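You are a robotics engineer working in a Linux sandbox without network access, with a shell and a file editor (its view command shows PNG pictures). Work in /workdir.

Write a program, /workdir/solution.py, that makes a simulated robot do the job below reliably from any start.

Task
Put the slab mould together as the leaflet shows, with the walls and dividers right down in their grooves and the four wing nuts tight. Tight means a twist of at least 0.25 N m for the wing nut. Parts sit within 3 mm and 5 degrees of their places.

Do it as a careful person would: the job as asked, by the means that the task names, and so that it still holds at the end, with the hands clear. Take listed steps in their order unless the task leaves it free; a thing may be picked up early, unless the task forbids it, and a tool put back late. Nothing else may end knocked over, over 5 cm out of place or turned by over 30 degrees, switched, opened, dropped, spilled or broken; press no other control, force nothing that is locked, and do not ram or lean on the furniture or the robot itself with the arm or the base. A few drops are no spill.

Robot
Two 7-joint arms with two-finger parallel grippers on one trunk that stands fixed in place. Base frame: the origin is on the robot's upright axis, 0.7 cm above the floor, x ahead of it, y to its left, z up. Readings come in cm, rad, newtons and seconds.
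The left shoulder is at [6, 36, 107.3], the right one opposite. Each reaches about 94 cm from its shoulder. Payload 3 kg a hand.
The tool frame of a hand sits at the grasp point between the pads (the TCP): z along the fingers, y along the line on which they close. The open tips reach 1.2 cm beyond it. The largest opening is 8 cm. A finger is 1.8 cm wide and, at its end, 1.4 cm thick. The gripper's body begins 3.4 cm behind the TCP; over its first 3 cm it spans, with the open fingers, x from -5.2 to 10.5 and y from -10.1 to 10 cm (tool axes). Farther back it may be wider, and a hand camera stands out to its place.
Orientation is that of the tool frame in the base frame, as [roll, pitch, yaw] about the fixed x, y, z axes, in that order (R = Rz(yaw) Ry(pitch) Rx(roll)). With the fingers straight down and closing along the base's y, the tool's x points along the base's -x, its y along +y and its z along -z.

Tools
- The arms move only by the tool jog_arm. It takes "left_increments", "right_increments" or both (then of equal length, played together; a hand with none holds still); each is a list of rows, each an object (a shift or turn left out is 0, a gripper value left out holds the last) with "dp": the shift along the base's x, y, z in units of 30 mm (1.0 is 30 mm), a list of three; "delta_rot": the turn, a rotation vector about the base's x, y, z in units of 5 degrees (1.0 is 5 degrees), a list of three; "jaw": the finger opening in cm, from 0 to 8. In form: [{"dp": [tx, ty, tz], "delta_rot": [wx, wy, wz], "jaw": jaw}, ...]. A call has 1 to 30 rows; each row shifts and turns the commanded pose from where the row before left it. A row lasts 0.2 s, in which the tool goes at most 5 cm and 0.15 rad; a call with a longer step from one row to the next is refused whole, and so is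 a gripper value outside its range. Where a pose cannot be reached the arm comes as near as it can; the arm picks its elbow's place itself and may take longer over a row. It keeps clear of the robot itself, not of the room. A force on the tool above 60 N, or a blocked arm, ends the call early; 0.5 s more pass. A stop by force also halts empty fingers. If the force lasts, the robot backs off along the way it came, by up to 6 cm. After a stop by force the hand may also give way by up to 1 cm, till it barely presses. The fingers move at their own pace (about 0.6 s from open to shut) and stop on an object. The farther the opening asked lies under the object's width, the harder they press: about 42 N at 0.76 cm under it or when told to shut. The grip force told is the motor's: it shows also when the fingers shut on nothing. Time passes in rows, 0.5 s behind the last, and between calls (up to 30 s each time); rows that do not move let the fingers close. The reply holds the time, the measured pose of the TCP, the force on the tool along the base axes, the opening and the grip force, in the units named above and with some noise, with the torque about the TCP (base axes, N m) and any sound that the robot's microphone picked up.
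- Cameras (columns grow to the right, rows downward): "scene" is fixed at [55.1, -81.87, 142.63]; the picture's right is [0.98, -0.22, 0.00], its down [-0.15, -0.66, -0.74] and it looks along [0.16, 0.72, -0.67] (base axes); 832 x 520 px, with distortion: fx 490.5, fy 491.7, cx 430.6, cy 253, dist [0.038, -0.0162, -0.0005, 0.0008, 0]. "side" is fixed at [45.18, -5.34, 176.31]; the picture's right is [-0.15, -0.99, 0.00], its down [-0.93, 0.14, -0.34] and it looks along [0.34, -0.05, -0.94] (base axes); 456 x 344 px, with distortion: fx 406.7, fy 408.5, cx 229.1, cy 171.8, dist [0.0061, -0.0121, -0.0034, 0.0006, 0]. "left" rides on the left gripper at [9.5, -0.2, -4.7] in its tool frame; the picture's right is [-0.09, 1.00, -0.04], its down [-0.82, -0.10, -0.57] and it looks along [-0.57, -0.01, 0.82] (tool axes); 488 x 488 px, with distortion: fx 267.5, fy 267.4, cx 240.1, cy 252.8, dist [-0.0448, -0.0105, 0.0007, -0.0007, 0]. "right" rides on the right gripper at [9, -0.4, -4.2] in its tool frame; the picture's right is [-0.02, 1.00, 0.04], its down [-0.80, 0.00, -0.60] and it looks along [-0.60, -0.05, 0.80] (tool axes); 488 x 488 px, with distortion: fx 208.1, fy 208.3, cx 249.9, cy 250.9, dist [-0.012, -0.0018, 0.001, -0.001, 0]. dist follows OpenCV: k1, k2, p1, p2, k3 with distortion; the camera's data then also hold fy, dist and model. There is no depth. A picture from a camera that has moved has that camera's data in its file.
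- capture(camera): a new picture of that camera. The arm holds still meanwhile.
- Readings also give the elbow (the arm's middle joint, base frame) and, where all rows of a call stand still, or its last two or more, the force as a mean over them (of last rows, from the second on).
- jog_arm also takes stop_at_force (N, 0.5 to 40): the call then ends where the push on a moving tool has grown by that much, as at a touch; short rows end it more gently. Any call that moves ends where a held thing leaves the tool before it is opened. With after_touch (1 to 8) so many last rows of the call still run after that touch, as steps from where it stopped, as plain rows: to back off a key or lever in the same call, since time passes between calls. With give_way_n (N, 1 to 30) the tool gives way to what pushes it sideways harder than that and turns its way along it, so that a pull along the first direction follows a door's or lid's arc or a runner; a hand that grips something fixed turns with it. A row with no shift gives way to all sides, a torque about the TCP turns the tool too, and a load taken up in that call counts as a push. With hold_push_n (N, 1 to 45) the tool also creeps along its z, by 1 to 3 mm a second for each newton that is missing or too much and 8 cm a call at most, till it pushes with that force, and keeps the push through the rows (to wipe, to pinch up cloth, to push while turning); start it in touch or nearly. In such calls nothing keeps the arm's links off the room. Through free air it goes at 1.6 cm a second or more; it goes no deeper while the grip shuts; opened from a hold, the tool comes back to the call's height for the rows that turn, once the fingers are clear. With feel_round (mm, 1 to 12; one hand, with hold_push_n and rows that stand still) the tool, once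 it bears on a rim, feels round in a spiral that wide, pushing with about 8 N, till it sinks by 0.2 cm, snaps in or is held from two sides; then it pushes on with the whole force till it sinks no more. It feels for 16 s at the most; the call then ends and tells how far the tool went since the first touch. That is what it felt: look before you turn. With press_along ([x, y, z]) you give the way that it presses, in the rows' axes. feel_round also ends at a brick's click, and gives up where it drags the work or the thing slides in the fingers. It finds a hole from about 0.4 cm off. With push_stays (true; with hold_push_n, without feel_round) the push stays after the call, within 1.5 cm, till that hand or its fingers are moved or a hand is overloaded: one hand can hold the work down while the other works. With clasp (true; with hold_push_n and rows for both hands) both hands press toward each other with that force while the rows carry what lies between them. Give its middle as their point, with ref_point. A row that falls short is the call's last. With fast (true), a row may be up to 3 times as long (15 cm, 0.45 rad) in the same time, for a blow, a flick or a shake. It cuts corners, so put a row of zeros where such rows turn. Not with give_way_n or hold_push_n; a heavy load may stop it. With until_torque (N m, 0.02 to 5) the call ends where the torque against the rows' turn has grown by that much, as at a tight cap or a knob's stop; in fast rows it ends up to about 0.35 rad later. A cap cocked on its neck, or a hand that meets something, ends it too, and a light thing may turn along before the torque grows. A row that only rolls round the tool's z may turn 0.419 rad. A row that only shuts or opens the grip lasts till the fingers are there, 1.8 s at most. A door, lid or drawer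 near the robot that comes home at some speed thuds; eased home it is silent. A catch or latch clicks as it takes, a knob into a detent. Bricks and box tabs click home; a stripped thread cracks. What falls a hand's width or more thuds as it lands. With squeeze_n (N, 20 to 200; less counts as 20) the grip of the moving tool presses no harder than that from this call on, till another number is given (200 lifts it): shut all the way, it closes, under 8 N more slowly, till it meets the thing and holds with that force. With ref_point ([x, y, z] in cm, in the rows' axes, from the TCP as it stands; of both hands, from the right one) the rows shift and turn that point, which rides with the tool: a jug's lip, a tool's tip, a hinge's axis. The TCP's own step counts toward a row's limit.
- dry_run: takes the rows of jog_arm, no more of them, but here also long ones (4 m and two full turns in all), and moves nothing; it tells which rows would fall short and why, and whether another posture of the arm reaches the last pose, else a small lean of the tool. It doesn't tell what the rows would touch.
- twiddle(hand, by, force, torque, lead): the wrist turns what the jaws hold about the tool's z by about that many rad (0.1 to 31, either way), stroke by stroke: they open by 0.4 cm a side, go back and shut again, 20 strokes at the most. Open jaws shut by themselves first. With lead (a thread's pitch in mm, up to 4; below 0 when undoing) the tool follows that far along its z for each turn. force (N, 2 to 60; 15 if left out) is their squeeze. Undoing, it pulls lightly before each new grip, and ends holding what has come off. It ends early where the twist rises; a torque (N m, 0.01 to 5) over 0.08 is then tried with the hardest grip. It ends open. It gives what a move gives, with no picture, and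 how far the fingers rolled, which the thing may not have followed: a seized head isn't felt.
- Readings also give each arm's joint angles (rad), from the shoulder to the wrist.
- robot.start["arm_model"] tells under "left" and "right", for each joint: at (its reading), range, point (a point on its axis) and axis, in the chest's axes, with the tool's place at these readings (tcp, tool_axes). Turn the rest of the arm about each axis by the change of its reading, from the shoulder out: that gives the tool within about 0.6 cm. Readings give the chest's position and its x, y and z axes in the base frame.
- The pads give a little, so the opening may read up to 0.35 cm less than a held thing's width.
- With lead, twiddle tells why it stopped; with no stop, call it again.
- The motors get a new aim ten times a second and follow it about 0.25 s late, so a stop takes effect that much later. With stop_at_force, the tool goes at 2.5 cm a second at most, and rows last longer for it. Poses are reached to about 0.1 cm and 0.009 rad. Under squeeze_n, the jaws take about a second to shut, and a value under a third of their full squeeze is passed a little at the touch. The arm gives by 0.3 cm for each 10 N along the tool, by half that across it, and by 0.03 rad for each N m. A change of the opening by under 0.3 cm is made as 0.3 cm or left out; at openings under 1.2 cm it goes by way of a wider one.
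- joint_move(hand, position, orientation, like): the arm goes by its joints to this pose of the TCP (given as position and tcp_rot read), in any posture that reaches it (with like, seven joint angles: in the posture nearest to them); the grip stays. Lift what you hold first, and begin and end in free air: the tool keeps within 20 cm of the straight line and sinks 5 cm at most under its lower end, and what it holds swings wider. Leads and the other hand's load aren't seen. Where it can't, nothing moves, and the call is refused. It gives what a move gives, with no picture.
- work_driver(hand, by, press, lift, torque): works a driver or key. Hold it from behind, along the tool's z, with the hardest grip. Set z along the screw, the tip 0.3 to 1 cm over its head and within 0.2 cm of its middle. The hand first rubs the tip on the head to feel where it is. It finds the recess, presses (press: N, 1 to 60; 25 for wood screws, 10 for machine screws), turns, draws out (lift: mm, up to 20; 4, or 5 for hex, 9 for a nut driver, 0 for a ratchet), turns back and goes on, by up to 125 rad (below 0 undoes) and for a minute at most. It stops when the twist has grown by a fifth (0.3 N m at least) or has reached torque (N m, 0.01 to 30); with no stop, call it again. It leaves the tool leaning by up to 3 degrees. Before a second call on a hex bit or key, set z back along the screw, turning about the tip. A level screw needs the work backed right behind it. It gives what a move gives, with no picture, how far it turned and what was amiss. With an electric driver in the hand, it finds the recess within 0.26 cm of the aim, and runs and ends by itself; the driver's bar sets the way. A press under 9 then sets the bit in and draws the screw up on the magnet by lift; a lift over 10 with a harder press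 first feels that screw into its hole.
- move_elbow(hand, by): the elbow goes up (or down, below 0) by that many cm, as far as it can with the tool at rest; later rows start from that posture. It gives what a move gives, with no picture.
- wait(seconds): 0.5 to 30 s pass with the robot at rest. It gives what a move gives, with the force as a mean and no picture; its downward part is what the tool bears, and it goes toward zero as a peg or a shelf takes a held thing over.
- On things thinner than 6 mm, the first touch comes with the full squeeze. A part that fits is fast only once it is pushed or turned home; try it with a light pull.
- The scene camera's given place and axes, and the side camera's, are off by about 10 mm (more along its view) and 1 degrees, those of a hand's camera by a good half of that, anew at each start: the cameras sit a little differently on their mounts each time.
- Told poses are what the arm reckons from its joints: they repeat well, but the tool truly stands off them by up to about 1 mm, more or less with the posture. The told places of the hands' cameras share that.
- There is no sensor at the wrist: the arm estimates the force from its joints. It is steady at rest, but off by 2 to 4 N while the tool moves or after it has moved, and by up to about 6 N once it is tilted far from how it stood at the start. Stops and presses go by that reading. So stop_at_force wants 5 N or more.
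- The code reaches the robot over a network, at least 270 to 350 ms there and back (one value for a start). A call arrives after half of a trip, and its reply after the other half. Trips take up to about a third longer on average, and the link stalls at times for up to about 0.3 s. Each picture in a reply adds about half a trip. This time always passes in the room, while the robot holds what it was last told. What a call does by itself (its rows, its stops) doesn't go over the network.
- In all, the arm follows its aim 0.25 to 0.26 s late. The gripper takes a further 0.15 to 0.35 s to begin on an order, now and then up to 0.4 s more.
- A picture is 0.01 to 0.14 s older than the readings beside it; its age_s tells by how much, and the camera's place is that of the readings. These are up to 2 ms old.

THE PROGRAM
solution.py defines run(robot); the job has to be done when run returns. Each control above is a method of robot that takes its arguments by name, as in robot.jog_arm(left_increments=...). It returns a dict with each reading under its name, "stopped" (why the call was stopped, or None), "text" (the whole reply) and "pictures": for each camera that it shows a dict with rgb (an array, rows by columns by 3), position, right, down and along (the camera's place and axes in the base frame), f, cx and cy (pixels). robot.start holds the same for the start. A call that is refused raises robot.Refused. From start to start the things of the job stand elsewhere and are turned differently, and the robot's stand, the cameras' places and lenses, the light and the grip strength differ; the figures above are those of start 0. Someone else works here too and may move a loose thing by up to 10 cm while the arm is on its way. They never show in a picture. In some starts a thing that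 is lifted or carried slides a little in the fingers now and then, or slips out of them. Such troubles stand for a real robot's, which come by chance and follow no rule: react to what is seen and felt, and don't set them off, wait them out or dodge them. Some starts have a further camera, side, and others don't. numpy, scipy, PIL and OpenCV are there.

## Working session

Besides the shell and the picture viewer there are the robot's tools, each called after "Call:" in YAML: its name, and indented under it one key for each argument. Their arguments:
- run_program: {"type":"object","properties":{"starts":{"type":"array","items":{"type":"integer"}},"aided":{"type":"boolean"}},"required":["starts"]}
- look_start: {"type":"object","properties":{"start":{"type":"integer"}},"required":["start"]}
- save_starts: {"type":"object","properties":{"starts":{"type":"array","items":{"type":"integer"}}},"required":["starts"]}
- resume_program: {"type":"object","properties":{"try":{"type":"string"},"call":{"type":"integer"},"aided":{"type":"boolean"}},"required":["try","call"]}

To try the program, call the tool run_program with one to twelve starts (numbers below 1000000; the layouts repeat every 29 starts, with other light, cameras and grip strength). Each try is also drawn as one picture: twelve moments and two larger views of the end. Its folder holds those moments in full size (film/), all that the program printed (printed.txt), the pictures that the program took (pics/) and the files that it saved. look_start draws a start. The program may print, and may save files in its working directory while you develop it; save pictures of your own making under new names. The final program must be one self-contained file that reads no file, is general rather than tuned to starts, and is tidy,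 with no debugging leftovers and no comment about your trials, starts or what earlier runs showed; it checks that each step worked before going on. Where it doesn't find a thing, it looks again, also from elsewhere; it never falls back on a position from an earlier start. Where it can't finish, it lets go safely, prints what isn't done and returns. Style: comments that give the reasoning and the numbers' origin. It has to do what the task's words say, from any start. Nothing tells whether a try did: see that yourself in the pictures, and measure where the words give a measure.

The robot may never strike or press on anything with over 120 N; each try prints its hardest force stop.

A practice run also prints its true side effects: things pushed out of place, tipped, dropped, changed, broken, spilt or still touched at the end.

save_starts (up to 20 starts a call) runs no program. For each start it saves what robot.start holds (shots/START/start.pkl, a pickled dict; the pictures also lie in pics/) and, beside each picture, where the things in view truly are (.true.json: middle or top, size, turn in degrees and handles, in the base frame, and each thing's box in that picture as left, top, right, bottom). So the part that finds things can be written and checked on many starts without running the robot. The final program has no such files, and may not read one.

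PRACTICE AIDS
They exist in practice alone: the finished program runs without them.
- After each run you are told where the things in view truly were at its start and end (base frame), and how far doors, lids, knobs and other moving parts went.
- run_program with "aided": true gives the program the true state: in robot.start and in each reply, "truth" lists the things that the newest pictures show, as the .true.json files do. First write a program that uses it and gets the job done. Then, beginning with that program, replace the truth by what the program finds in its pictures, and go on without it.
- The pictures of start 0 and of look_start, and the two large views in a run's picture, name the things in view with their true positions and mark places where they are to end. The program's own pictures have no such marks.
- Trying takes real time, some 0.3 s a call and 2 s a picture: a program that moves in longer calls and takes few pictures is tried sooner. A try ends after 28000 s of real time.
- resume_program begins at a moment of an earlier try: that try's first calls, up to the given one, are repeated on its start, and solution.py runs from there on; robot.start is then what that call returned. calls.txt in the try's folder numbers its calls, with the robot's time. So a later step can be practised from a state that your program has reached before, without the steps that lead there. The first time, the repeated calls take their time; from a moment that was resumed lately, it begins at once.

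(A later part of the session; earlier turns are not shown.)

```bash
cd /workdir && cat src/c_arm.py
```

```text
# --------------------------------------------------------------------------
# Arms
# --------------------------------------------------------------------------

STRIDE = 2.4        # cm a row: slow enough that an unforeseen knock stays under 120 N
LINK_RADIUS = 7.0
ELBOW_RADIUS = 11.0   # the joint's housing stands this far out from its told place


class Arm:
    """One arm: what it can reach, and moves between absolute poses.

    jog_arm takes steps from the last commanded pose, so that pose (`aim`) is
    tracked here and tied to the measured one again whenever a call ends early.
    """

    def __init__(self, robot, name, readings):
        self.robot, self.name, self.readings = robot, name, readings
        self.side = 1 if name == "left" else -1
        self.model = model = {key: np.array(value, float) for key, value in robot.start["arm_model"][name].items()}
        self.chest, joints = np.array(robot.start["chest position"], float), model["point"]
        self.shoulder = self.chest + joints[0]
        self.upper = np.linalg.norm(joints[3] - joints[0])
        self.fore = np.linalg.norm(joints[4] - joints[3])
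        self.offset = 8.8    # wrist centre to the roll axis (arm_model)
        self.length = 20.7   # from there along the roll axis to the TCP
        self.roll_range = np.sort(self.side * np.degrees(model["range"][6]))
        self.aim = self.pose
        self.camera = View(robot.start["pictures"][name], self, [])
        self.camera.told = inverse(self.pose) @ self.camera.told
        self.mount = np.zeros(6)       # true camera pose relative to the told one
        self.white = np.full(3, 0.6)   # how the camera shows white
        self.load = None               # the held body, posed in the tool frame
        self.other = None

    def read(self, what):
        return np.array(self.readings[f"{self.name}_{what}"], float)

    @property
    def pose(self):
        return pose(self.read("position"), Rotation.from_euler("xyz", self.read("tcp_rot")).as_matrix())

    @property
    def opening(self):
        return float(self.read("gripper_width"))

    def chain(self, joints):
        """The tool's pose, and each joint's place and axis, at these joint angles (rad)."""
        frame, places, axes = pose(self.chest), [], []
        for point, axis, angle in zip(self.model["point"], unit(self.model["axis"]), joints - self.model["at"]):
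            places.append(apply(frame, point))
            axes.append(frame[:3, :3] @ axis)
            spin = turn(np.degrees(angle) * axis)
            frame = frame @ pose(point - spin @ point, spin)
        return frame @ pose(self.model["tcp"], self.model["tool_axes"].T), np.array(places), np.array(axes)

    def track(self, joints, tool, twist=None):
        """The joint angles for a nearby pose, found as jog_arm does: by the least joint
        motion. `twist` fixes the third joint, the one that swings the elbow sideways."""
        joints, free = joints.copy(), np.ones(7)
        if twist is not None:
            joints[2], free[2] = twist, 0
        for _ in range(2 if twist is None else 4):
            here, places, axes = self.chain(joints)
            rates = np.c_[np.cross(axes, here[:3, 3] - places) / 100, axes].T * free   # m and rad
            error = np.r_[(tool - here)[:3, 3] / 100, np.radians(rotvec_of(tool[:3, :3] @ here[:3, :3].T))]
            joints += rates.T @ np.linalg.solve(rates @ rates.T + 1e-4 * np.eye(6), error)
        return joints

    def twisted(self, way):
        """Postures with the tool where it is and the elbow ever farther to one side.
        In steps of 0.3 rad the tool strays by under 0.7 while the joints go over."""
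        postures = [self.read("joint angles")]
        tool = self.chain(postures[0])[0]
        while way * postures[-1][2] < 0.5:
            postures.append(self.track(postures[-1], tool, postures[-1][2] + 0.3 * way))
            if abs(postures[-1] - postures[-2]).max() > 0.6 or np.any(np.prod(self.model["range"].T - postures[-1], axis=0) > -0.3):
                return postures[1:-1]
        return postures[1:]

    def untwisted(self):
        """The posture that has the tool where it is and the elbow on top, as at the start."""
        joints = self.model["at"]
        for tool in self.route(self.chain(joints)[0], self.pose):
            joints = self.track(joints, tool, 0)
        return joints

    def adopt(self, postures):
        place = {"position": self.read("position").tolist(), "orientation": self.read("tcp_rot").tolist()}
        for joints in postures:
            _q=self.read('joint angles') #D
            self.readings.update(self.robot.joint_move(hand=self.name, like=joints.tolist(), **place))
            if abs(self.read('joint angles')-joints).max()>.25 or self.readings['stopped']: log('  ADOPT',_q,joints,self.read('joint angles'),self.readings['stopped']) #D
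            self.aim = self.pose

    def posture(self, tool):
        """Spare reach, wrist bend, roll, wrist centre and forearm for a pose, elbow up."""
        axis = tool[:3, 2]
        flange = tool[:3, 3] - self.length * axis
        forearm = unit(flange - self.shoulder)
        for _ in range(4):
            outward = unit(forearm - (forearm @ axis) * axis)
            wrist = flange - self.offset * outward
            span = np.linalg.norm(wrist - self.shoulder)
            along = (wrist - self.shoulder) / span
            cosine = min(1.0, (span ** 2 + self.fore ** 2 - self.upper ** 2) / (2 * span * self.fore))
            forearm = cosine * along - np.sqrt(1 - cosine ** 2) * unit(Z - along[2] * along)
        bend = np.degrees(np.arctan2(forearm @ outward, forearm @ axis))
        roll = np.degrees(np.arctan2(np.cross(outward, tool[:3, 0]) @ axis, -outward @ tool[:3, 0]))
        return self.upper + self.fore - span, bend, wrapped(roll, self.roll_range.mean()), wrist, forearm

    def reaches(self, tool, spare, least_bend=15):
        """Clear of the stretched or folded elbow, the roll stops, and of a wrist that is
        straight or, beyond that, bent upward."""
        left_over, bend, roll, _, forearm = self.posture(tool)
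        upward = unit(np.cross(forearm, tool[:3, 2])) @ unit(np.cross(forearm, Z))
        return (spare < left_over < 42 and least_bend < bend < 150 and upward < 0.2
                and self.roll_range[0] + 8 < roll < self.roll_range[1] - 8)

    def bodies(self, tool, opening=None):
        """The hand and what it holds, at this pose."""
        held = [self.load.at(tool @ self.load.pose)] if self.load else []
        return gripper(tool, self.opening if opening is None else opening) + held

    def balls(self, tool):
        """Centres of balls of LINK_RADIUS that cover the wrist and the forearm."""
        wrist, forearm = self.posture(tool)[3:]
        return np.vstack([apply(tool, np.outer((-17, -24), Z)), wrist - np.outer(range(0, 40, 8), forearm)])

    def room(self, tool, other_tool):
        """Distance to the other arm, counted up to 6."""
        mine, its = self.balls(tool), self.other.balls(other_tool)
        least = np.linalg.norm(mine[:, None] - its, axis=2).min() - 2 * LINK_RADIUS
        if np.linalg.norm(tool[:3, 3] - other_tool[:3, 3]) < 36:
            hand, other_hand = self.bodies(tool), self.other.bodies(other_tool)
            least = min(least, *(b.gap(other_hand, 6.0) for b in hand),
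                        *(b.outside(its).min() - LINK_RADIUS for b in hand),
                        *(b.outside(mine).min() - LINK_RADIUS for b in other_hand))
        return min(least, 6.0)

    def route(self, start, goal):
        """Poses along a straight line, rolling the way that avoids the roll stop."""
        ends = []
        for tool in (start, goal):
            tilt = swing(-Z, tool[:3, 2])
            yaw = heading(-(turn(-tilt) @ tool[:3, 0]))
            roll, wrist = self.posture(tool)[2:4]
            ends.append(np.r_[tool[:3, 3], tilt, wrapped(yaw, roll + heading(wrist - self.shoulder))])
        change = ends[1] - ends[0]
        count = int(max(np.linalg.norm(change[:3]) / STRIDE, (np.linalg.norm(change[3:6]) + abs(change[6])) / 8.0)) + 1
        states = [ends[0] + change * k / count for k in range(1, count + 1)]
        return [pose(s[:3], turn(s[3:6]) @ hand_pose(s[:3], s[6])[:3, :3]) for s in states]

    def line(self, goal, step):
        """Poses from the aim straight to a nearby goal, `step` cm a row."""
        distance, angle = apart(self.aim, goal)
        count = int(max(distance / step, angle / 6.0)) + 1
        return [between(self.aim, goal, k / count) for k in range(1, count + 1)]

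    def rows(self, path):
        # The robot rounds each step to 0.01 cm; rounding the poses instead keeps that from adding up.
        return [{"dp": ((b[:3, 3].round(2) - a[:3, 3].round(2)) / 3.0).tolist(),
                 "delta_rot": (rotvec_of(b[:3, :3] @ a[:3, :3].T) / 5.0).tolist()}
                for a, b in zip([self.aim] + path, path)]

    def send(self, rows, **options):
        reply = self.robot.jog_arm(**{self.name + "_increments": rows}, **options)
        self.readings.update(reply)
        return reply["stopped"]

    def stopped_on(self, path):
        """After a stop the command lies on the path, as far along as the tool got."""
        here = self.pose
        steps = [between(a, b, share) for a, b in zip([self.aim] + path, path) for share in np.linspace(0, 1, 11)]
        nearest = min(steps, key=lambda p: np.dot(apart(p, here), (1.0, 0.2)))
        distance, angle = apart(nearest, here)
        self.aim = nearest if distance < 0.25 and angle < 2.0 else here

    def follow(self, path, jaw=None, **options):
        """Play a list of poses; returns why the move stopped early, or None."""
        for first in range(0, len(path), 30):
            piece = path[first:first + 30]
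            rows = self.rows(piece)
            if jaw is not None:
                rows[0]["jaw"] = float(jaw)
            stopped = self.send(rows, **options)
            if stopped:
                self.stopped_on(piece)
                return stopped
            self.aim = piece[-1]
        return None

    def slide(self, goal, step=1.5, **options):
        return self.follow(self.line(goal, step), **options)

    def settle(self, goal, within=0.07):
        """Go to a nearby pose in free air as exactly as the arm can."""
        for _ in range(2):
            self.aim = self.pose
            if np.any(np.greater(apart(self.aim, goal), (within, 5 * within))) and self.slide(goal, 0.7):
                raise Trouble(f"the {self.name} hand was stopped")
        self.aim = self.pose

    def lower(self, depth, step=0.4, force=6.0):
        """Go straight down till something is touched; returns how much of the way is left."""
        goal = shifted(self.aim, -depth * Z)
        self.slide(goal, step, stop_at_force=force)
        return self.pose[2, 3] - goal[2, 3]

    def wiggle(self, start, frame, width, drop, **options):
        """Sink from a pose while sweeping across a frame's y axis, more slowly along its x
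        axis and a little about the upright. The fits have about 0.1 of play, which is no
        more than the arm's own error; this way an edge finds its groove and stays in it."""
        phases = np.linspace(0, 2 * np.pi, 29)
        path = [pose(start[:3, 3] + frame[:3, :3] @ (0.8 * width * np.sin(t), width * np.sin(3.5 * t), -drop * t / phases[-1]),
                     turn(2.5 * width * np.sin(2 * t) * Z) @ start[:3, :3]) for t in phases]
        return self.follow([start] + path, **options)

    def spin(self, angle, step=23.0, **options):
        """Turn about the upright; clockwise, which tightens, for an angle above 0.
        A row that only rolls may turn 24 degrees."""
        count = int(abs(angle) / step) + 1
        return self.follow([pose(self.aim[:3, 3], turn(-angle * k / count * Z) @ self.aim[:3, :3])
                            for k in range(1, count + 1)], **options)

    def lift(self, height):
        return self.slide(shifted(self.aim, height * Z), 1.0)

    def force(self):
        """The force on the tool at rest."""
        self.send([{}] * 2)
        return self.read("ft_force")

    def grip(self, opening, **options):
        self.send([{"jaw": float(opening)}], **options)

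    def look(self):
        hands = gripper(self.pose, self.opening)[:2] + gripper(self.other.pose, self.other.opening)
        if self.load and self.load.kind == "wing nut":
            hands.append(self.bodies(self.pose)[-1])
        return View(self.robot.capture(camera=self.name)["pictures"][self.name], self, hands)

    def imagine(self, tool, other_tool):
        """The view, without its picture, that the camera would have at this pose."""
        view = copy.copy(self.camera)
        view.told, view.hands = tool @ self.camera.told, gripper(tool, 8)[:2] + gripper(other_tool, 2)
        return view

    def watching(self, target, yaw, dip, distance):
        """The pose that looks at a target along `yaw`, `dip` below level. The part of
        the picture that the fingers leave free lies about 24 degrees off the tool's axis."""
        tool = hand_pose((0, 0, 0), yaw, 90 - dip - 24)
        return shifted(tool, target - distance * (turn(yaw * Z) @ turn(dip * Y))[:, 0] - apply(tool, self.camera.told[:3, 3]))
```

```bash
cd /workdir && cat src/d_scene.py
```

```text
# --------------------------------------------------------------------------
# What stands where, and moving among it
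# --------------------------------------------------------------------------

KIT = {"long wall": 2, "short wall": 2, "white divider": 2, "blue divider": 2, "clamp bar": 2, "wing nut": 4}


class Scene:
    """Both arms and everything known about the table."""

    def __init__(self, robot):
        self.robot, readings = robot, dict(robot.start)
        self.arms = left, right = Arm(robot, "left", readings), Arm(robot, "right", readings)
        left.other, right.other = right, left
        self.bench = self.mould = None
        # Until it has been seen, the room's wall is taken to be an elbow's width from the shoulder.
        self.room = Body("room", Shape([box(400, (ELBOW_RADIUS + 2, 60), 400)], spacing=500), pose(left.shoulder))
        self.fixtures, self.boards, self.loose = [], [], []
        self.placed = []   # parts that are in, posed in the mould's frame
        self.shapes, self.surveyed = {}, False

    def things(self, but=()):
        return [b for b in self.fixtures + self.boards + [self.mould] + self.loose if b is not None and b not in but]

    def clearance(self, arm, tool, opening=None, but=(), enough=2.0):
        things = self.things(but)
        return min([body.gap(things, enough) for body in arm.bodies(tool, opening)]
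                   + [thing.outside(arm.balls(tool)).min() - LINK_RADIUS for thing in things])

    def way(self, arm, start, goal, opening=None, mind_other=False):
        """A free path: up as far as needed, across, bowing aside if need be, and down
        again; or None. With `mind_other` it also keeps off the other arm."""
        (low, high), other = sorted((start[2, 3], goal[2, 3])), arm.other.pose
        room = min(3.0, arm.room(start, other) - 0.5)
        if mind_other and arm.room(goal, other) < room:
            return None
        away = unit(((start + goal)[:3, 3] / 2 - other[:3, 3]) * (1, 1, 0))
        heights = (-np.inf, *(high + np.arange(0, 17, 2)), *np.arange(high - 4, low, -4))
        # A far-leaning hand may have to be set upright on the way, lest the wrist go straight.
        leaning = max(start[2, 2], goal[2, 2]) > -0.9
        for upright, bow, height in itertools.product((0, 1) if leaning else (0,), (0, 6, -6, 14), heights):
            corners = up, over = [shifted(p, max(0, height - p[2, 3]) * Z) for p in (start, goal)]
            if upright:
                corners = [up, *(pose(p[:3, 3], turn(swing(p[:3, 2], -Z)) @ p[:3, :3]) for p in corners), over]
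            if bow:
                straight = arm.route(*corners[upright:upright + 2])
                corners.insert(upright + 1, shifted(straight[len(straight) // 2], bow * away))
            across = [up] + [p for leg in zip(corners, corners[1:]) for p in arm.route(*leg)]
            checked = [up] + across[:0:-1] + [between(a, b, 0.5) for a, b in zip(across, across[1:])]
            # The corners come twice, so that the lagging arm does not cut them.
            path = arm.route(start, up) + across + [over] + arm.route(over, goal)
            if (all(arm.reaches(p, 0.4) for p in across)
                    and all(self.clearance(arm, p, opening, enough=1.5) >= 1.5 for p in checked)
                    and not (mind_other and any(arm.room(p, other) < room for p in path))):
                return path
        return None

    def mind_elbow(self, arm, path):
        """Left to itself the elbow wanders sideways from move to move, toward the room's
        wall or the other arm. Where need be, swing it to suit the path that lies ahead."""
        def risk(joints):
            worst = 0.0
            for tool in path[1::2] + path[-1:]:
                joints = arm.track(joints, tool)
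                to_wall = self.room.outside(arm.chain(joints)[1][3:4])[0]
                worst = max(worst, abs(joints[2]) + 0.3 * max(0, ELBOW_RADIUS + 4 - to_wall))
            return worst

        angles = arm.read("joint angles")
        now = risk(angles)
        if now > 0.75:
            options = [(risk(postures[k]) + 0.1 * k, postures[:k + 1])
                       for postures in map(arm.twisted, (-1, 1)) for k in range(len(postures))]
            if abs(angles[2]) > 1.2:   # from there no small steps lead back; one swing does, given room
                swung = [arm.chain(joints)[0] for joints in np.linspace(angles, arm.untwisted(), 15)]
                if all(self.clearance(arm, tool) >= 2 and arm.room(tool, arm.other.pose) > 3 for tool in swung):
                    options.append((risk(arm.untwisted()) + 0.5, [arm.untwisted()]))
            least, postures = min(options, key=lambda o: o[0], default=(now, []))
            log('  elbow',arm.name,now,least,len(postures)) #D
            if least < now - 0.15:
                with contextlib.suppress(self.robot.Refused):
                    arm.adopt(postures)

    def travel(self, arm, goal, opening=None):
        arm.aim, widest = arm.pose, max(arm.opening, opening or 0)
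        if np.all(np.less(apart(arm.aim, goal), (0.3, 1.5))) and (opening is None or abs(opening - arm.opening) < 0.1):
            return
        path = self.way(arm, arm.aim, goal, widest, True)
        if path is None and not arm.other.load:
            self.make_room(arm, goal)
            path = self.way(arm, arm.aim, goal, widest, True)
        if path is None:
            raise Trouble(f"no free way for the {arm.name} hand")
        # Elbow and fingers move only once the hand has risen out into the free.
        free = next(k for k, tool in enumerate([arm.aim] + path) if self.clearance(arm, tool, widest, enough=1.5) >= 1.5)
        stopped = arm.follow(path[:free])
        if not stopped:
            self.mind_elbow(arm, path[free:])
            stopped = arm.follow(path[free:], jaw=opening)
        if stopped or apart(arm.pose, goal)[0] > 1.0:
            raise Trouble(f"the {arm.name} hand did not arrive: {stopped}")
        arm.aim = arm.pose

    def rest(self, arm):
        """A pose out of the other arm's way: near the trunk, as far out as the room allows."""
        for out in (50, 45, 40, 34, 30):
            tool = hand_pose((45 if out > 35 else 47, arm.side * out, arm.shoulder[2] - 8))
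            if self.room.outside(apply(tool, box(20, 22, (-25, 0)))).min() > 3:
                break
        return tool

    def make_room(self, arm, goal):
        """Take the other arm to its rest or, where that is too near the goal, back and up from there."""
        other = arm.other
        for shift in ((0, 0, 0), (-6, 0, 5), (-11, 0, 11)):
            tool = shifted(self.rest(other), shift)
            if arm.room(goal, tool) > 4 and self.way(other, other.pose, tool, None, True):
                self.travel(other, tool)
                return

    def park(self, arm):
        if apart(arm.pose, self.rest(arm))[0] > 2:
            self.travel(arm, self.rest(arm))

    def look_at(self, arm, sights):
        """Pictures for (target, yaw, dip, distance) sights, each from as near that
        pose as the arm safely gets; one that it can't get near is left out."""
        views = []
        for sight in sights:
            wanted = arm.watching(*sight)
            home = unit((self.rest(arm)[:3, 3] * (1.3, 0.6, 1) - wanted[:3, 3]) * (1, 1, 0.5))
            for tool in (shifted(wanted, back * home) for back in range(16)):
                if arm.reaches(tool, 1.5, 22) and self.clearance(arm, tool, 8) >= 2 and self.way(arm, arm.pose, tool, 8):
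                    self.travel(arm, tool, 8)
                    views.append(arm.look())
                    break
        return views

    def find_base(self):
        """Find the base and, on its floor, the kit's size and both cameras' true mounts."""
        left, right = self.arms
        hands = left.shoulder[2] - 8
        views = {left: [], right: []}
        self.park(right)
        for asides in ((18, 2), (28, 10, -6)):
            views[left] += self.look_at(left, [((75, y, hands - 26), 0, 62, 36) for y in asides])
            rough = find_floor(views[left], np.arange(hands - 38, hands - 12, 2.0))
            if rough is not None:
                break
        else:
            raise Trouble("the base was not found")
        # Until the parts are known, keep above the studs, the highest thing of the kit.
        self.fixtures = [Body("ceiling", Shape([box(200, 200, (-9, STUD_TOP))], spacing=500), rough)]
        floors = []
        for arm in self.arms:
            # The mount shows only against changes of the hand's yaw, lean and distance.
            sights = [(rough[:3, 3], arm.side * yaw, dip, distance) for yaw, dip, distance in
                      ((40, 55, 25), (0, 33, 27), (-30, 60, 20), (-40, 88, 25), (-90, 40, 25), (-140, 65, 27))]
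            views[arm] += self.look_at(arm, sights)
            floors.append(calibrate(views[arm], floors[0].pose if floors else rough))
            self.park(arm)
        scale = np.mean([floor.shape.scale for floor in floors])
        self.shapes = {kind: Shape(SOLIDS[kind], scale, 0.25 if kind == "wing nut" else 0.5) for kind in SIZES}
        self.mould = Body("base", self.shapes["base"], between(floors[0].pose, floors[1].pose, 0.5))
        return views[left] + views[right]

    def sweep(self, arm, asides):
        """Pictures of one half of the table, from its front and from over its middle."""
        front, across = self.bench.axes[:, 0], self.bench.axes[:, 1] * arm.side
        spots = [self.bench.middle + aside * across for aside in asides]
        views = self.look_at(arm, [(spot - 12 * front, 0, 72, 31) for spot in spots]
                             + [(spot + 2 * front, 180, 85, 26) for spot in spots[::-1]])
        self.park(arm)
        return views

    def survey(self):
        views = self.find_base()
        self.bench = Bench(views, self.mould)
        self.fixtures, self.room = self.fixtures + self.bench.fixtures, self.bench.room
        swept = [view for arm in self.arms for view in self.sweep(arm, (17, 28, 39))]
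        self.bench = Bench(views + swept, self.mould)
        self.fixtures, self.room = self.bench.fixtures, self.bench.room
        self.boards = self.bench.boards(swept, self.mould)
        self.update(swept)
        if self.missing():
            self.search_table()
        self.surveyed = True

    def missing(self):
        known = [b.kind for b in self.loose + self.placed + [arm.load for arm in self.arms if arm.load]]
        return [kind for kind, count in KIT.items() for _ in range(count - known.count(kind))]

    def update(self, views):
        """Forget the parts that these pictures show gone, and search for all that are missing."""
        log('update',[(b.kind[:7],round(float(colour_share(b, views, self.things(), unseen=9)),2)) for b in self.loose]) #D
        self.loose = [b for b in self.loose if colour_share(b, views, self.things(), unseen=1.0) > 0.4]
        grid, supports = Grid((72, 0), (32, 72), 0.25), self.bench.height + np.array([0, BOARD])
        for kind in self.missing():
            search = Body(kind, self.shapes[kind], None), views, self.things(), self.bench, grid
            found = find_nut(*search, supports) if kind == "wing nut" else find_slab(*search, supports) or find_fallen(*search)
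            log('  found',kind,found and (found.centre.round(2),round(heading(found.pose[:3,0])),found.pose[2,:3])) #D
            if found:
                self.loose.append(found)

    def search_table(self):
        """Look the whole table over again."""
        views = [view for arm in self.arms for view in self.sweep(arm, (5, 17, 29, 41))]
        self.locate_mould(views)
        self.boards = self.bench.boards(views, self.mould)
        self.update(views)

    def locate_mould(self, views, others=()):
        """The mould stands loose on the table, so it is measured anew whenever it matters."""
        others, fits = self.loose + list(others), []
        last = shifted(self.mould.pose, (self.bench.height - self.mould.corners[:, 2].min()) * Z)
        # Its parallel edges can be taken for one another, so a larger shift has to prove itself.
        for shift, handicap, wide in ((0.08, 0.0, False), (0.5, 0.05, False), (0.5, 0.1, True)):
            if not wide or max(share for share, _ in fits) < 0.55:
                mould = self.mould.at(find_mould(self.mould.at(last), views, others) if wide else last)
                hunt(mould, views, others, (shift, shift, 0, 0, 0, 4 * shift))
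                refine({mould: (0.3, 0.3, 0.05, 0, 0, 1)}, views, others, reaches=(4, 3, 2))
                fits.append((edge_share(mould, views, others) - handicap, mould))
        mould = max(fits, key=lambda f: f[0])[1]
        refine({mould: (0.3, 0.3, 0.05, 0, 0, 1)}, views, others, trim=ARM_ERROR, reaches=(3, 2))
        log('mould',(inverse(self.mould.pose)@mould.pose)[:3,3],[round(float(f[0]),2) for f in fits],edge_share(mould, views, others)) #D
        if edge_share(mould, views, others) < 0.4:
            raise Trouble("the mould is not where it was")
        self.mould.pose = mould.pose

    def inspect(self, arm, part):
        """Look at a part from near by; returns the pictures."""
        yaw = wrapped(2 * heading(part.pose[:3, 0])) / 2
        if part.kind == "wing nut":
            sights = [(part.centre, arm.side * way, dip, 18) for way, dip in ((30, 60), (-30, 85), (-100, 60))]
        else:
            distance = 12 + 0.45 * part.shape.size[0]
            sights = [(part.centre, yaw + arm.side * way, dip, distance) for way, dip in ((0, 62), (-90, 92), (-90, 66))]
        views = self.look_at(arm, sights)
        self.update(views)
        if part in self.loose and len(views) > 1:
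            others = self.things(but=[part])
            if part.kind == "wing nut":
                found, merit = fit_nut(part, part.centre, views, others)
                log('nut fit',merit,merit>0 and (found.centre-part.centre,found.pose[2,:3])) #D
                part.pose = found.pose if merit > 0.5 else part.pose
            else:
                _b=part.pose #D
                # A tilt that was not known before has to prove itself.
                (plain, fit), (tilted, tilted_fit) = (fit_slab(part, views, others, askew) for askew in (False, True))
                if max(fit, tilted_fit) > 0.35:
                    part.pose = (tilted if tilted_fit > fit + 0.1 * (part.pose[2, 2] > 0.9999) else plain).pose
                log('slab fit',(inverse(_b)@part.pose)[:3,3],fit,tilted_fit,part.pose[2,:3],'cut',part.kind!='clamp bar' and cut_darkness(part,views,others)) #D
        return views

    def add_to_mould(self, kind, slot):
        self.placed.append(Body(kind, self.shapes[kind], slot))
        self.reshape_mould()
        return self.placed[-1]

    def take_from_mould(self, part):
        self.placed.remove(part)
        self.reshape_mould()

    def reshape_mould(self):
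        solids = [apply(b.pose, corners) for b in self.placed for corners in b.shape.solids]
        self.mould.shape = Shape(self.shapes["base"].solids + solids)
```

```bash
cd /workdir && cat src/e_handling.py
```

```text
# --------------------------------------------------------------------------
# Picking up and setting down
# --------------------------------------------------------------------------

# `grasp` is the tool's pose in the part's frame, `goal` the pose the part is to get.
Plan = collections.namedtuple("Plan", "cost arm part grasp opening goal")
BACK_OFF = 12.0  # how far from its grasp a hand is clear of a slab that the other one holds


def tip_depth(lean):
    """How far below the TCP the leaning fingertips end, with 0.2 to spare."""
    return 1.4 * np.cos(np.radians(lean)) + 0.95 * abs(np.sin(np.radians(lean)))


def lies_flat(part):
    return bool(abs(part.pose[2, 2]) < 0.65)


def footing(slab):
    """A frame along the slab, level across it, at the height of its lowest long edge."""
    along = slab.pose[:3, 0]
    across = unit(np.cross(Z, along))
    frame = pose(slab.centre, np.column_stack([along, across, np.cross(along, across)]))
    return frame @ pose(apply(inverse(frame), slab.corners)[:, 2].min() * Z)


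def squared(part):
    """The part as it will stand between shut pads: they set a leaning slab straight."""
    if part.kind == "wing nut" or lies_flat(part):
        return part
    return part.at(footing(part) @ pose(part.shape.high * Z, turn(180 * (part.pose[2, 2] < 0) * X)))


def slab_grasps(part):
    reach, (_, thickness, height) = part.shape.size[0] / 2 - 0.6, part.shape.size
    for offset, yaw in itertools.product(np.linspace(-reach, reach, 2 * int(reach / 1.2) + 1), (0, 180)):
        if lies_flat(part):
            # The other hand has to take it over, 9 away on the side without the camera.
            ahead = offset if yaw else -offset
            for lean, rise in itertools.product((0, -10, 10, -20, 20), np.arange(0, thickness - 0.25, 0.37)):
                if ahead + reach > 9:
                    yield (0.06 * (ahead - 4.5) ** 2 + 0.2 * abs(lean) + 6 * rise,
                           hand_pose((offset, 0, tip_depth(lean) + rise), yaw, lean))
        else:
            low = height < 2.5   # far-leaning pads would hold it by a corner only
            for lean, depth in itertools.product((0, -10, 10, -20, 20) + (() if low else (-28, 28, -36, -44)),
                                                 (1.2,) if low else (1.2, 0.3)):
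                yield (0.3 * abs(offset) + 0.08 * offset ** 2 + (0.2 if low else 0.08) * abs(lean) + (depth < 1),
                       hand_pose((offset, 0, max(height - depth, tip_depth(lean))), yaw, lean))


def nut_grasps(lying):
    for quarter in range(0, 360, 90):
        by_tips = quarter % 180 > 0
        for off in (0, -15, 15, -30, 30):
            for lean in (0, 10, 15, -15, -30) + ((21, 26, 31, -40, -48, -55) if lying and by_tips and not off else ()):
                yield 0.2 * abs(lean) + 0.15 * abs(off), hand_pose(tip_depth(lean) * Z, quarter + off, lean)
        # At a board's edge one finger stops on the board, but along the bore the pads still get the hub's top.
        if lying and not by_tips:
            for rise, aside, off in itertools.product((0, BOARD), (0, -0.6, 0.6), (0, -15, 15)):
                yield (6 * (rise > 0) + 8 * abs(aside) + 0.15 * abs(off),
                       hand_pose((tip_depth(0) + rise) * Z, quarter + off) @ pose(aside * X))


def grasps(part):
    """Grasps from above as (cost, grasp), the plainest first."""
    if part.kind == "wing nut":   # aimed at the middle of the wings' outer edges
        foot = pose((*apply(part.pose, 0.3 * Z)[:2], part.corners[:, 2].min()), turn(heading(part.pose[:3, 0]) * Z))
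        tools = nut_grasps(lies_flat(part))
    else:
        foot, tools = footing(part), slab_grasps(part)
    return sorted(((cost, inverse(part.pose) @ foot @ tool) for cost, tool in tools), key=lambda g: g[0])


def span(part, tool):
    """The opening at which the pads meet the part."""
    return 2 * abs(apply(inverse(tool), part.corners)[:, 1]).max()


def strain(arm, tool):
    """A cost that grows toward full stretch, a straight wrist or a roll stop; infinite out of reach."""
    if not (arm.reaches(tool, 0.7) and arm.reaches(shifted(tool, 9 * Z), 0.4)):
        return np.inf
    spare, bend, roll = arm.posture(tool)[:3]
    return (max(0.0, 3.0 - spare) + 15 * max(0.0, 1.3 - spare) + 0.5 * max(0.0, 28 - bend)
            + max(0.0, abs(roll - arm.roll_range.mean()) - 100) / 50)


def by_wing_tips(grasp):
    """Whether a grasp on a nut that lies on its side can stand it up: the pads close
    square to the bore, and the hand does not come from the foot's side."""
    return abs(grasp[2, 1]) < 0.1 and grasp[2, 2] < 0.1


@contextlib.contextmanager
def supposing(part, other_pose):
    true_pose, part.pose = part.pose, other_pose
    try:
        yield
    finally:
        part.pose = true_pose


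class Handler(Scene):
    """Plans and does the moves that bring a part from one place to another."""

    def __init__(self, robot):
        super().__init__(robot)
        self.tried = []   # the tool's poses at all picks so far

    def hand_gap(self, arm, tool, opening, part):
        """Room around the fingers at this pose. The bulk of the hand, whose
        place is less sure, needs 0.5 more, and 2 from what it can't rise above."""
        fingers, *bulk = gripper(tool, opening)
        things = self.things(but=[part])
        tall = [thing for thing in things if thing.kind in ("room", "leaflet")]
        return min(fingers.gap(things), *(min(b.gap(things, 1.5) - 0.5, b.gap(tall, 3) - 2) for b in bulk),
                   *(thing.outside(arm.balls(tool)).min() - LINK_RADIUS - 1.6 * (thing in tall) for thing in things))

    def plan(self, part, arms, goals, allowed=lambda grasp: True, useful=lambda: True):
        """The cheapest way to bring the part to one of the (cost, pose) goals, or None.
        `useful` is asked with the part at a goal, and tells if the work can go on from there."""
        @functools.lru_cache(maxsize=None)
        def leads_on(k):
            with supposing(part, goals[k][1]):
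                return useful()

        best, gripped = Plan(np.inf, *[None] * 5), squared(part)
        for (cost, grasp), arm in itertools.product(grasps(gripped), arms):
            tool = gripped.pose @ grasp
            if cost >= best.cost or not allowed(grasp):
                continue
            # A part that is still where it was gripped before has had no luck with that grasp.
            cost += strain(arm, tool) + 4 * sum(np.all(abs(tool - old)[:3, 3] < (0.8, 0.8, 0.5))
                                                and abs(tool[:3, 1] @ old[:3, 1]) > 0.95 for old in self.tried)
            if cost >= best.cost or min(b.gap([part]) for b in gripper(tool, 8)[1:]) < 0.4:
                continue
            # Share the free room between the fingers' insides and outsides.
            play = next((p for p in (0.7, 0.45, 0.3, 0.2, 0.12) if cost + 1.2 / p < best.cost
                         and self.hand_gap(arm, tool, span(part, tool) + 2 * p, part) >= min(p, 0.3) - 0.05), None)
            if play is None:
                continue
            cost, opening = cost + 1.2 / play, span(part, tool) + 2 * play
            for total, k in sorted((cost + extra + strain(arm, goal @ grasp), k) for k, (extra, goal) in enumerate(goals)
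                                   if cost + extra < best.cost):
                if total < best.cost and self.hand_gap(arm, goals[k][1] @ grasp, opening, part) > 0 and leads_on(k):
                    best = Plan(total, arm, part, grasp, opening, goals[k][1])
        return best if best.arm else None

    def pick(self, plan):
        arm, part = plan.arm, plan.part
        gripped = squared(part)
        tool = gripped.pose @ plan.grasp
        log('pick',arm.name,part.kind,pp(tool),'off',plan.grasp[:3,3],'open',plan.opening,'cost',plan.cost) #D
        rise = part.corners[:, 2].max() + 2.5 - tool[2, 3]
        self.tried.append(tool)
        self.travel(arm, shifted(tool, rise * Z), plan.opening)
        arm.settle(shifted(tool, rise * Z))
        # Someone may have moved the part while the hand was on its way.
        there = colour_share(part, [arm.look()], self.things(), unseen=1.0)
        log('  there',there,'opening',arm.opening) #D
        if there < 0.4:
            self.loose.remove(part)
            raise Trouble(f"the {part.kind} has moved")
        left = arm.lower(rise)
        if left > 0.3:
            raise Trouble(f"the fingers met something above the {part.kind}")
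        if lies_flat(part) and part.kind.endswith(("nut", "divider")):
            # On their sides these are gripped very low: find the support by touch.
            arm.lower(0.5 + BOARD if part.kind == "wing nut" else 0.7, 0.1, 5.0)
            arm.lift(0.06)
        arm.grip(0.0)
        log('  left',left,'grip',arm.opening,'span',span(gripped,tool),'dz',arm.pose[2,3]-tool[2,3],arm.read('ft_force')) #D
        # The pads give, so the opening reads up to 0.35 under the true width.
        width = span(gripped, tool)
        least = width - 0.4 if part.kind != "wing nut" else 0.6 if abs(plan.grasp[0, 1]) < 0.7 else part.shape.size[0] - 0.6
        if not max(0.15, least) < arm.opening < width + 0.25:
            arm.grip(plan.opening)
            raise Trouble(f"the fingers missed the {part.kind}")
        self.loose.remove(part)
        # Closing centres the part and lines it up; along the pads it stays as it stood.
        held = inverse(plan.grasp)
        held[[0, 2], 3] = (inverse(arm.pose) @ gripped.pose)[[0, 2], 3]
        arm.load, arm.load_width, arm.load_origin = part.at(held), arm.opening, gripped.pose

    def check_load(self, arm):
        if arm.opening < max(0.12, arm.load_width - 0.5):
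            kind, arm.load = arm.load.kind, None
            raise Trouble(f"the {kind} slipped out of the fingers")

    def carry(self, arm, goal):
        self.travel(arm, goal @ inverse(arm.load.pose))
        self.check_load(arm)

    def release(self, arm):
        """Let go of the load and rise clear of it; returns it where it was left."""
        part, arm.load = arm.load.at(arm.pose @ arm.load.pose), None
        arm.grip(min(8.0, arm.opening + 1.2))
        arm.lift(part.corners[:, 2].max() + 3 - arm.pose[2, 3])
        return part

    def set_down(self, arm, goal):
        self.carry(arm, shifted(goal, 2 * Z))
        left = arm.lower(3.8, 0.25, 5.0)
        log('  set down',pp(arm.pose),'left',left-1.8,arm.read('ft_force')) #D
        arm.lift(0.05)
        part = self.release(arm)
        if part.pose[2, 2] > 0.7:   # it rocks onto its foot
            foot = apply(part.pose, part.shape.low * Z) * (1, 1, 0) + part.at(goal).corners[:, 2].min() * Z
            part.pose = pose(foot - part.shape.low * Z, turn(swing(part.pose[:3, 2], Z)) @ part.pose[:3, :3])
        self.loose.append(part)

    def free_spots(self, arm, part, avoid=()):
        """Plain, level patches on the table or a board with room for the part, as
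        (point, yaw), the roomiest first. A nut's patch has room for a leaning hand too."""
        across = arm.side * self.bench.axes[:, 1]
        near = self.bench.middle + (self.bench.inside(self.bench.middle) - 10).clip(None, 15) * -self.bench.axes[:, 0]
        views = self.look_at(arm, [(near + aside * across, 0, 70, 28) for aside in (18, 30, 42)])
        self.update(views)
        grid, found = Grid(near[:2] + 28 * across[:2], (18, 30), 0.5), []
        things = [b for b in self.things(but=[part]) if b.kind not in ("table", "board")] + list(avoid)
        patch = (Grid((3, 0), (5.2, 2.2), 0.5) if part.kind == "wing nut" else
                 Grid((0, 0), (part.shape.size[0] / 2 + 0.5, 2.2), 0.5)).points(0).reshape(-1, 3)
        for rise in (0, BOARD):
            cells = grid.points(self.bench.height + rise)
            plain = grid.agreed(grid.layers(views, "plain", cells[0, 0, 2], things), 0.4, least=1) > 0.5
            green = grid.agreed(grid.layers(views, "table", cells[0, 0, 2], things), 0.5, least=1) > 0.5
            plain &= (green == (rise == 0)) & (self.bench.inside(cells) > 1.5)
            spots = [s for s in cells[::3, ::3][plain[::3, ::3]] if strain(arm, hand_pose(s + 3 * (X + Z))) == 0]
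            for spot, yaw in itertools.product(spots, range(0, 360, 30)):
                if grid.lookup(plain, spot + patch @ turn(yaw * Z).T).all():
                    along = spot + 0.5 * Z + np.outer(np.linspace(-0.5, 0.5, 9), turn(yaw * Z) @ (part.shape.size * X))
                    room = min(b.outside(along).min() * (3 if b.kind == "wing nut" else 1) for b in things)
                    merit = min(room, 12) + min(self.bench.inside(spot), 8) - 0.05 * np.linalg.norm(spot - part.centre)
                    found += [(merit, spot, yaw)] * int(room > 2.5)
        spots = []
        for _, spot, yaw in sorted(found, key=lambda f: -f[0]):
            alike = [np.linalg.norm(spot - other) for other, other_yaw in spots if other_yaw == yaw]
            if len(alike) < 5 and min(alike, default=9) > 4:
                spots.append((spot, yaw))
        log('free spots',len(found),len(spots),spots[:2]) #D
        return spots

    def plan_aside(self, part, arm, spots, useful):
        """The plan that stands a part on one of the spots. Where a nut that lies on its
        side has no room for that, the plan lays it where it has."""
        lying = part.kind == "wing nut" and part.pose[2, 2] < 0.9

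        def resting_at(spot, yaw, tip, roll=0):
            rotation = turn(yaw * Z) @ turn(tip * X) @ turn(roll * Z)
            return pose(spot - (part.shape.corners @ rotation[2]).min() * Z, rotation)

        def goals(tips, yaws):
            roll = heading(part.pose[2, 1::-1]) if lying else 0
            return [(0.05 * rank + 0.07 * (tip - tips[0]) ** 2, resting_at(spot, spot_yaw + yaw, tip, roll))
                    for (rank, (spot, spot_yaw)), yaw, tip in itertools.product(enumerate(spots), yaws, tips)]

        def stand_up():
            # Near the table the hand can lean through 80 degrees at best, but a nut let
            # go about 30 degrees from upright rocks onto its foot (it topples at 42).
            return self.plan(part, [arm], goals((25, 30, 35, 38), (-90,)), by_wing_tips)

        def stand_up_if_toppled():
            foot = np.r_[part.centre[:2], part.corners[:, 2].min()]
            with supposing(part, resting_at(foot, heading(part.pose[:3, 0]), TOPPLED)):
                return stand_up()

        if lying:
            as_it_lies = goals((angle_between(part.pose[:3, 2], Z),), (0, 90, 180, 270))
            return stand_up() or self.plan(part, [arm], as_it_lies, useful=lambda: useful() or stand_up_if_toppled())
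        return self.plan(part, [arm], goals((0,), (0, 90) if part.kind == "wing nut" else (0,)), useful=useful)

    def move_aside(self, parts, avoid=(), useful=lambda part: True):
        """Bring the first of these parts that can be moved to a place with room around it."""
        arm = self.nearest_arm(parts[0].centre)
        spots = self.free_spots(arm, parts[0], avoid)
        for part in parts:
            plan_now = functools.partial(self.plan_aside, part, arm, spots, functools.partial(useful, part))
            if part in self.loose and (part is parts[-1] or plan_now()):
                self.inspect(arm, part)
                plan = part in self.loose and plan_now()
                if plan:
                    log('aside',part.kind,'to',plan.goal[:3,3],plan.goal[2,:3],pp(plan.goal@plan.grasp)) #D
                    self.pick(plan)
                    self.set_down(arm, plan.goal)
            if part not in self.loose:   # moved, or seen elsewhere: plan afresh
                return
        raise Trouble(f"found no way to move the {parts[0].kind}")

    def cost_if_pushed(self, part, push, cost_after):
        """The cost of the work that follows a push; infinite where the part can't go there."""
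        moved = part.at(shifted(part.pose, push))
        cost = sum(3 if b.kind == "wing nut" else np.inf for b in self.things(but=[part])
                   if moved.gap([b]) < min(-0.1 if b.kind == "board" else 0.05, part.gap([b]) - 0.15))
        if cost == np.inf or self.bench.inside((moved.corners + moved.centre) / 2).min() < 0:
            return np.inf
        with supposing(part, moved.pose):
            return cost + cost_after() + np.linalg.norm(push)

    def shove(self, part, cost_after):
        """Move a slab with the shut fingertips till it juts out past whatever stands too
        near for a finger: push it by its end or, where it lies flat, drag it by its face.
        `cost_after` is asked with the part moved. Returns whether there was a way to."""
        foot, (length, thickness, height), flat = footing(part), part.shape.size, lies_flat(part)
        moves = [way * distance * X for way in (-1, 1) for distance in ((3.5, 6, 9, 12) if flat else (3.5, 6))]
        options = []
        for move in moves + flat * [distance * Y for distance in (-4, -2, 2, 4)]:
            push = foot[:3, :3] @ move * (1, 1, 0)
            cost = self.cost_if_pushed(part, push, cost_after)
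            if cost == np.inf:
                continue
            for arm, yaw, lean, off in itertools.product(self.arms, (0, 90, 180, 270), (0, 20), (0, -0.5, 0.5, -1, 1)):
                half_depth, half_width = (1.5, 0.9) if yaw % 180 else (1.2, 1.4)   # of the shut fingertips
                if flat:   # pressed off its middle, it would swing round when dragged sideways
                    at = (off * (length / 2 - 2) * (not move[1]), 0, part.centre[2] - foot[2, 3] + thickness / 2 + tip_depth(lean))
                else:
                    at = (-np.sign(move[0]) * (length / 2 + half_depth + 0.7), off * (half_width - 0.4),
                          max(0.7 * height * part.pose[2, 2], tip_depth(lean) + 0.2))
                start = foot @ hand_pose(at, yaw, lean)
                tools = [shifted(start, share * (push + 0.7 * unit(push))) for share in np.linspace(0, 1, 4)]
                total = cost + max(strain(arm, t) for t in tools) + abs(off) + 0.1 * lean
                if (total < np.inf and (not flat or self.bench.inside(tools[-1][:3, 3]) > 1.5)
                        and all(self.hand_gap(arm, t, 0, part) > 0.25 for t in tools)):
                    options.append((total, arm, start, tools[-1]))
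        log('shove',part.kind,len(options),[(o[0],pp(o[2]),(o[3]-o[2])[:2,3]) for o in sorted(options,key=lambda o:o[0])[:1]]) #D
        if options:
            self.push(part, *min(options, key=lambda o: o[0])[1:])
        return bool(options)

    def push(self, part, arm, start, end):
        way = unit((end - start)[:3, 3])
        self.travel(arm, shifted(start, 5 * Z), 0)
        if lies_flat(part):
            arm.lower(6)
            # The rubber pads hold it better than the table does.
            arm.slide(shifted(arm.aim, (end - start)[:3, 3]), 0.3, hold_push_n=6, stop_at_force=15)
            arm.aim = arm.pose
        elif arm.lower(5) < 0.3:
            arm.slide(end, 0.3, stop_at_force=10)
            arm.slide(shifted(arm.aim, -0.7 * way))
        part.pose = shifted(part.pose, max(0, (arm.pose - start)[:3, 3] @ way) * way)
        arm.lift(5)

    def plan_hand_over(self, part, goals):
        """A slab that lies flat can be gripped by its edges only, and has to go in by its
        faces. Returns one plan to bring it to where the hands meet, both canted by 45
        degrees, and one for the other hand to take it on to a goal; or None."""
        first = self.plan(part, self.arms, [(0, part.pose)])
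        if first is None:
            return None
        holder, taker, opening = first.arm, first.arm.other, part.shape.size[1] + 3.5
        holding, best = gripper(first.grasp, 8), Plan(np.inf, *[None] * 5)
        for cost, grasp in grasps(part.at(pose())):
            if cost < best.cost and all(b.gap(holding, 2) >= 2 for b in gripper(grasp, opening)):
                for extra, goal in goals:
                    total = cost + extra + strain(taker, goal @ grasp)
                    if total < best.cost and self.hand_gap(taker, goal @ grasp, opening - 2, part) > 0:
                        best = Plan(total, taker, part, grasp, opening, goal)
        if best.arm is None:
            return None
        options, tilt = [], turn(swing((first.grasp + best.grasp)[:3, 2], -Z))
        for x, y, yaw in itertools.product((52, 58, 64), (-10, 0, 10), range(0, 360, 15)):
            meeting = pose((x, y, self.mould.centre[2] + 17), turn(yaw * Z) @ tilt)
            tools = {plan.arm: [meeting @ plan.grasp @ pose(-back * Z) for back in (0, BACK_OFF)] for plan in (first, best)}
            cost = sum(strain(arm, tool) for arm in tools for tool in tools[arm])
            if cost < np.inf and all(self.clearance(arm, tool, 8) >= 2 for arm in tools for tool in tools[arm]):
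                room = holder.room(tools[holder][0], tools[taker][1])
                options += [(cost - room + 0.1 * abs(y) + 0.1 * abs(x - 64), meeting)] * int(room > 3.2)
        log('meet',part.kind,first.cost,first.grasp[:3,3],best.cost,best.grasp[:3,3],len(options)) #D
        return (first._replace(goal=min(options, key=lambda o: o[0])[1]), best) if options else None

    def hand_over(self, first, second):
        holder, taker = first.arm, second.arm
        self.park(taker)
        self.pick(first)
        self.carry(holder, first.goal)
        tool = holder.pose @ holder.load.pose @ second.grasp
        self.travel(taker, tool @ pose(-BACK_OFF * Z), second.opening)
        if not taker.slide(tool, 0.5, stop_at_force=12):
            taker.grip(0.0)
        log('handover',pp(holder.pose),pp(taker.pose),apart(taker.pose,tool),taker.opening,holder.opening,taker.read('ft_force')) #D
        if not -0.25 < taker.opening - first.part.shape.size[1] < 0.3:
            taker.grip(second.opening)
            taker.slide(tool @ pose(-BACK_OFF * Z))
            raise Trouble(f"the other hand missed the {first.part.kind}")
        taker.load, holder.load = first.part.at(inverse(second.grasp)), None
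        taker.load.pose[2, 3] += (inverse(taker.pose) @ tool)[2, 3]
        holder.grip(8.0)
        holder.slide(holder.aim @ pose(-BACK_OFF * Z))
        taker.load_width, taker.load_origin = taker.opening, second.goal

    def nearest_arm(self, point):
        return min(self.arms, key=lambda arm: np.linalg.norm(point - arm.shoulder))
```

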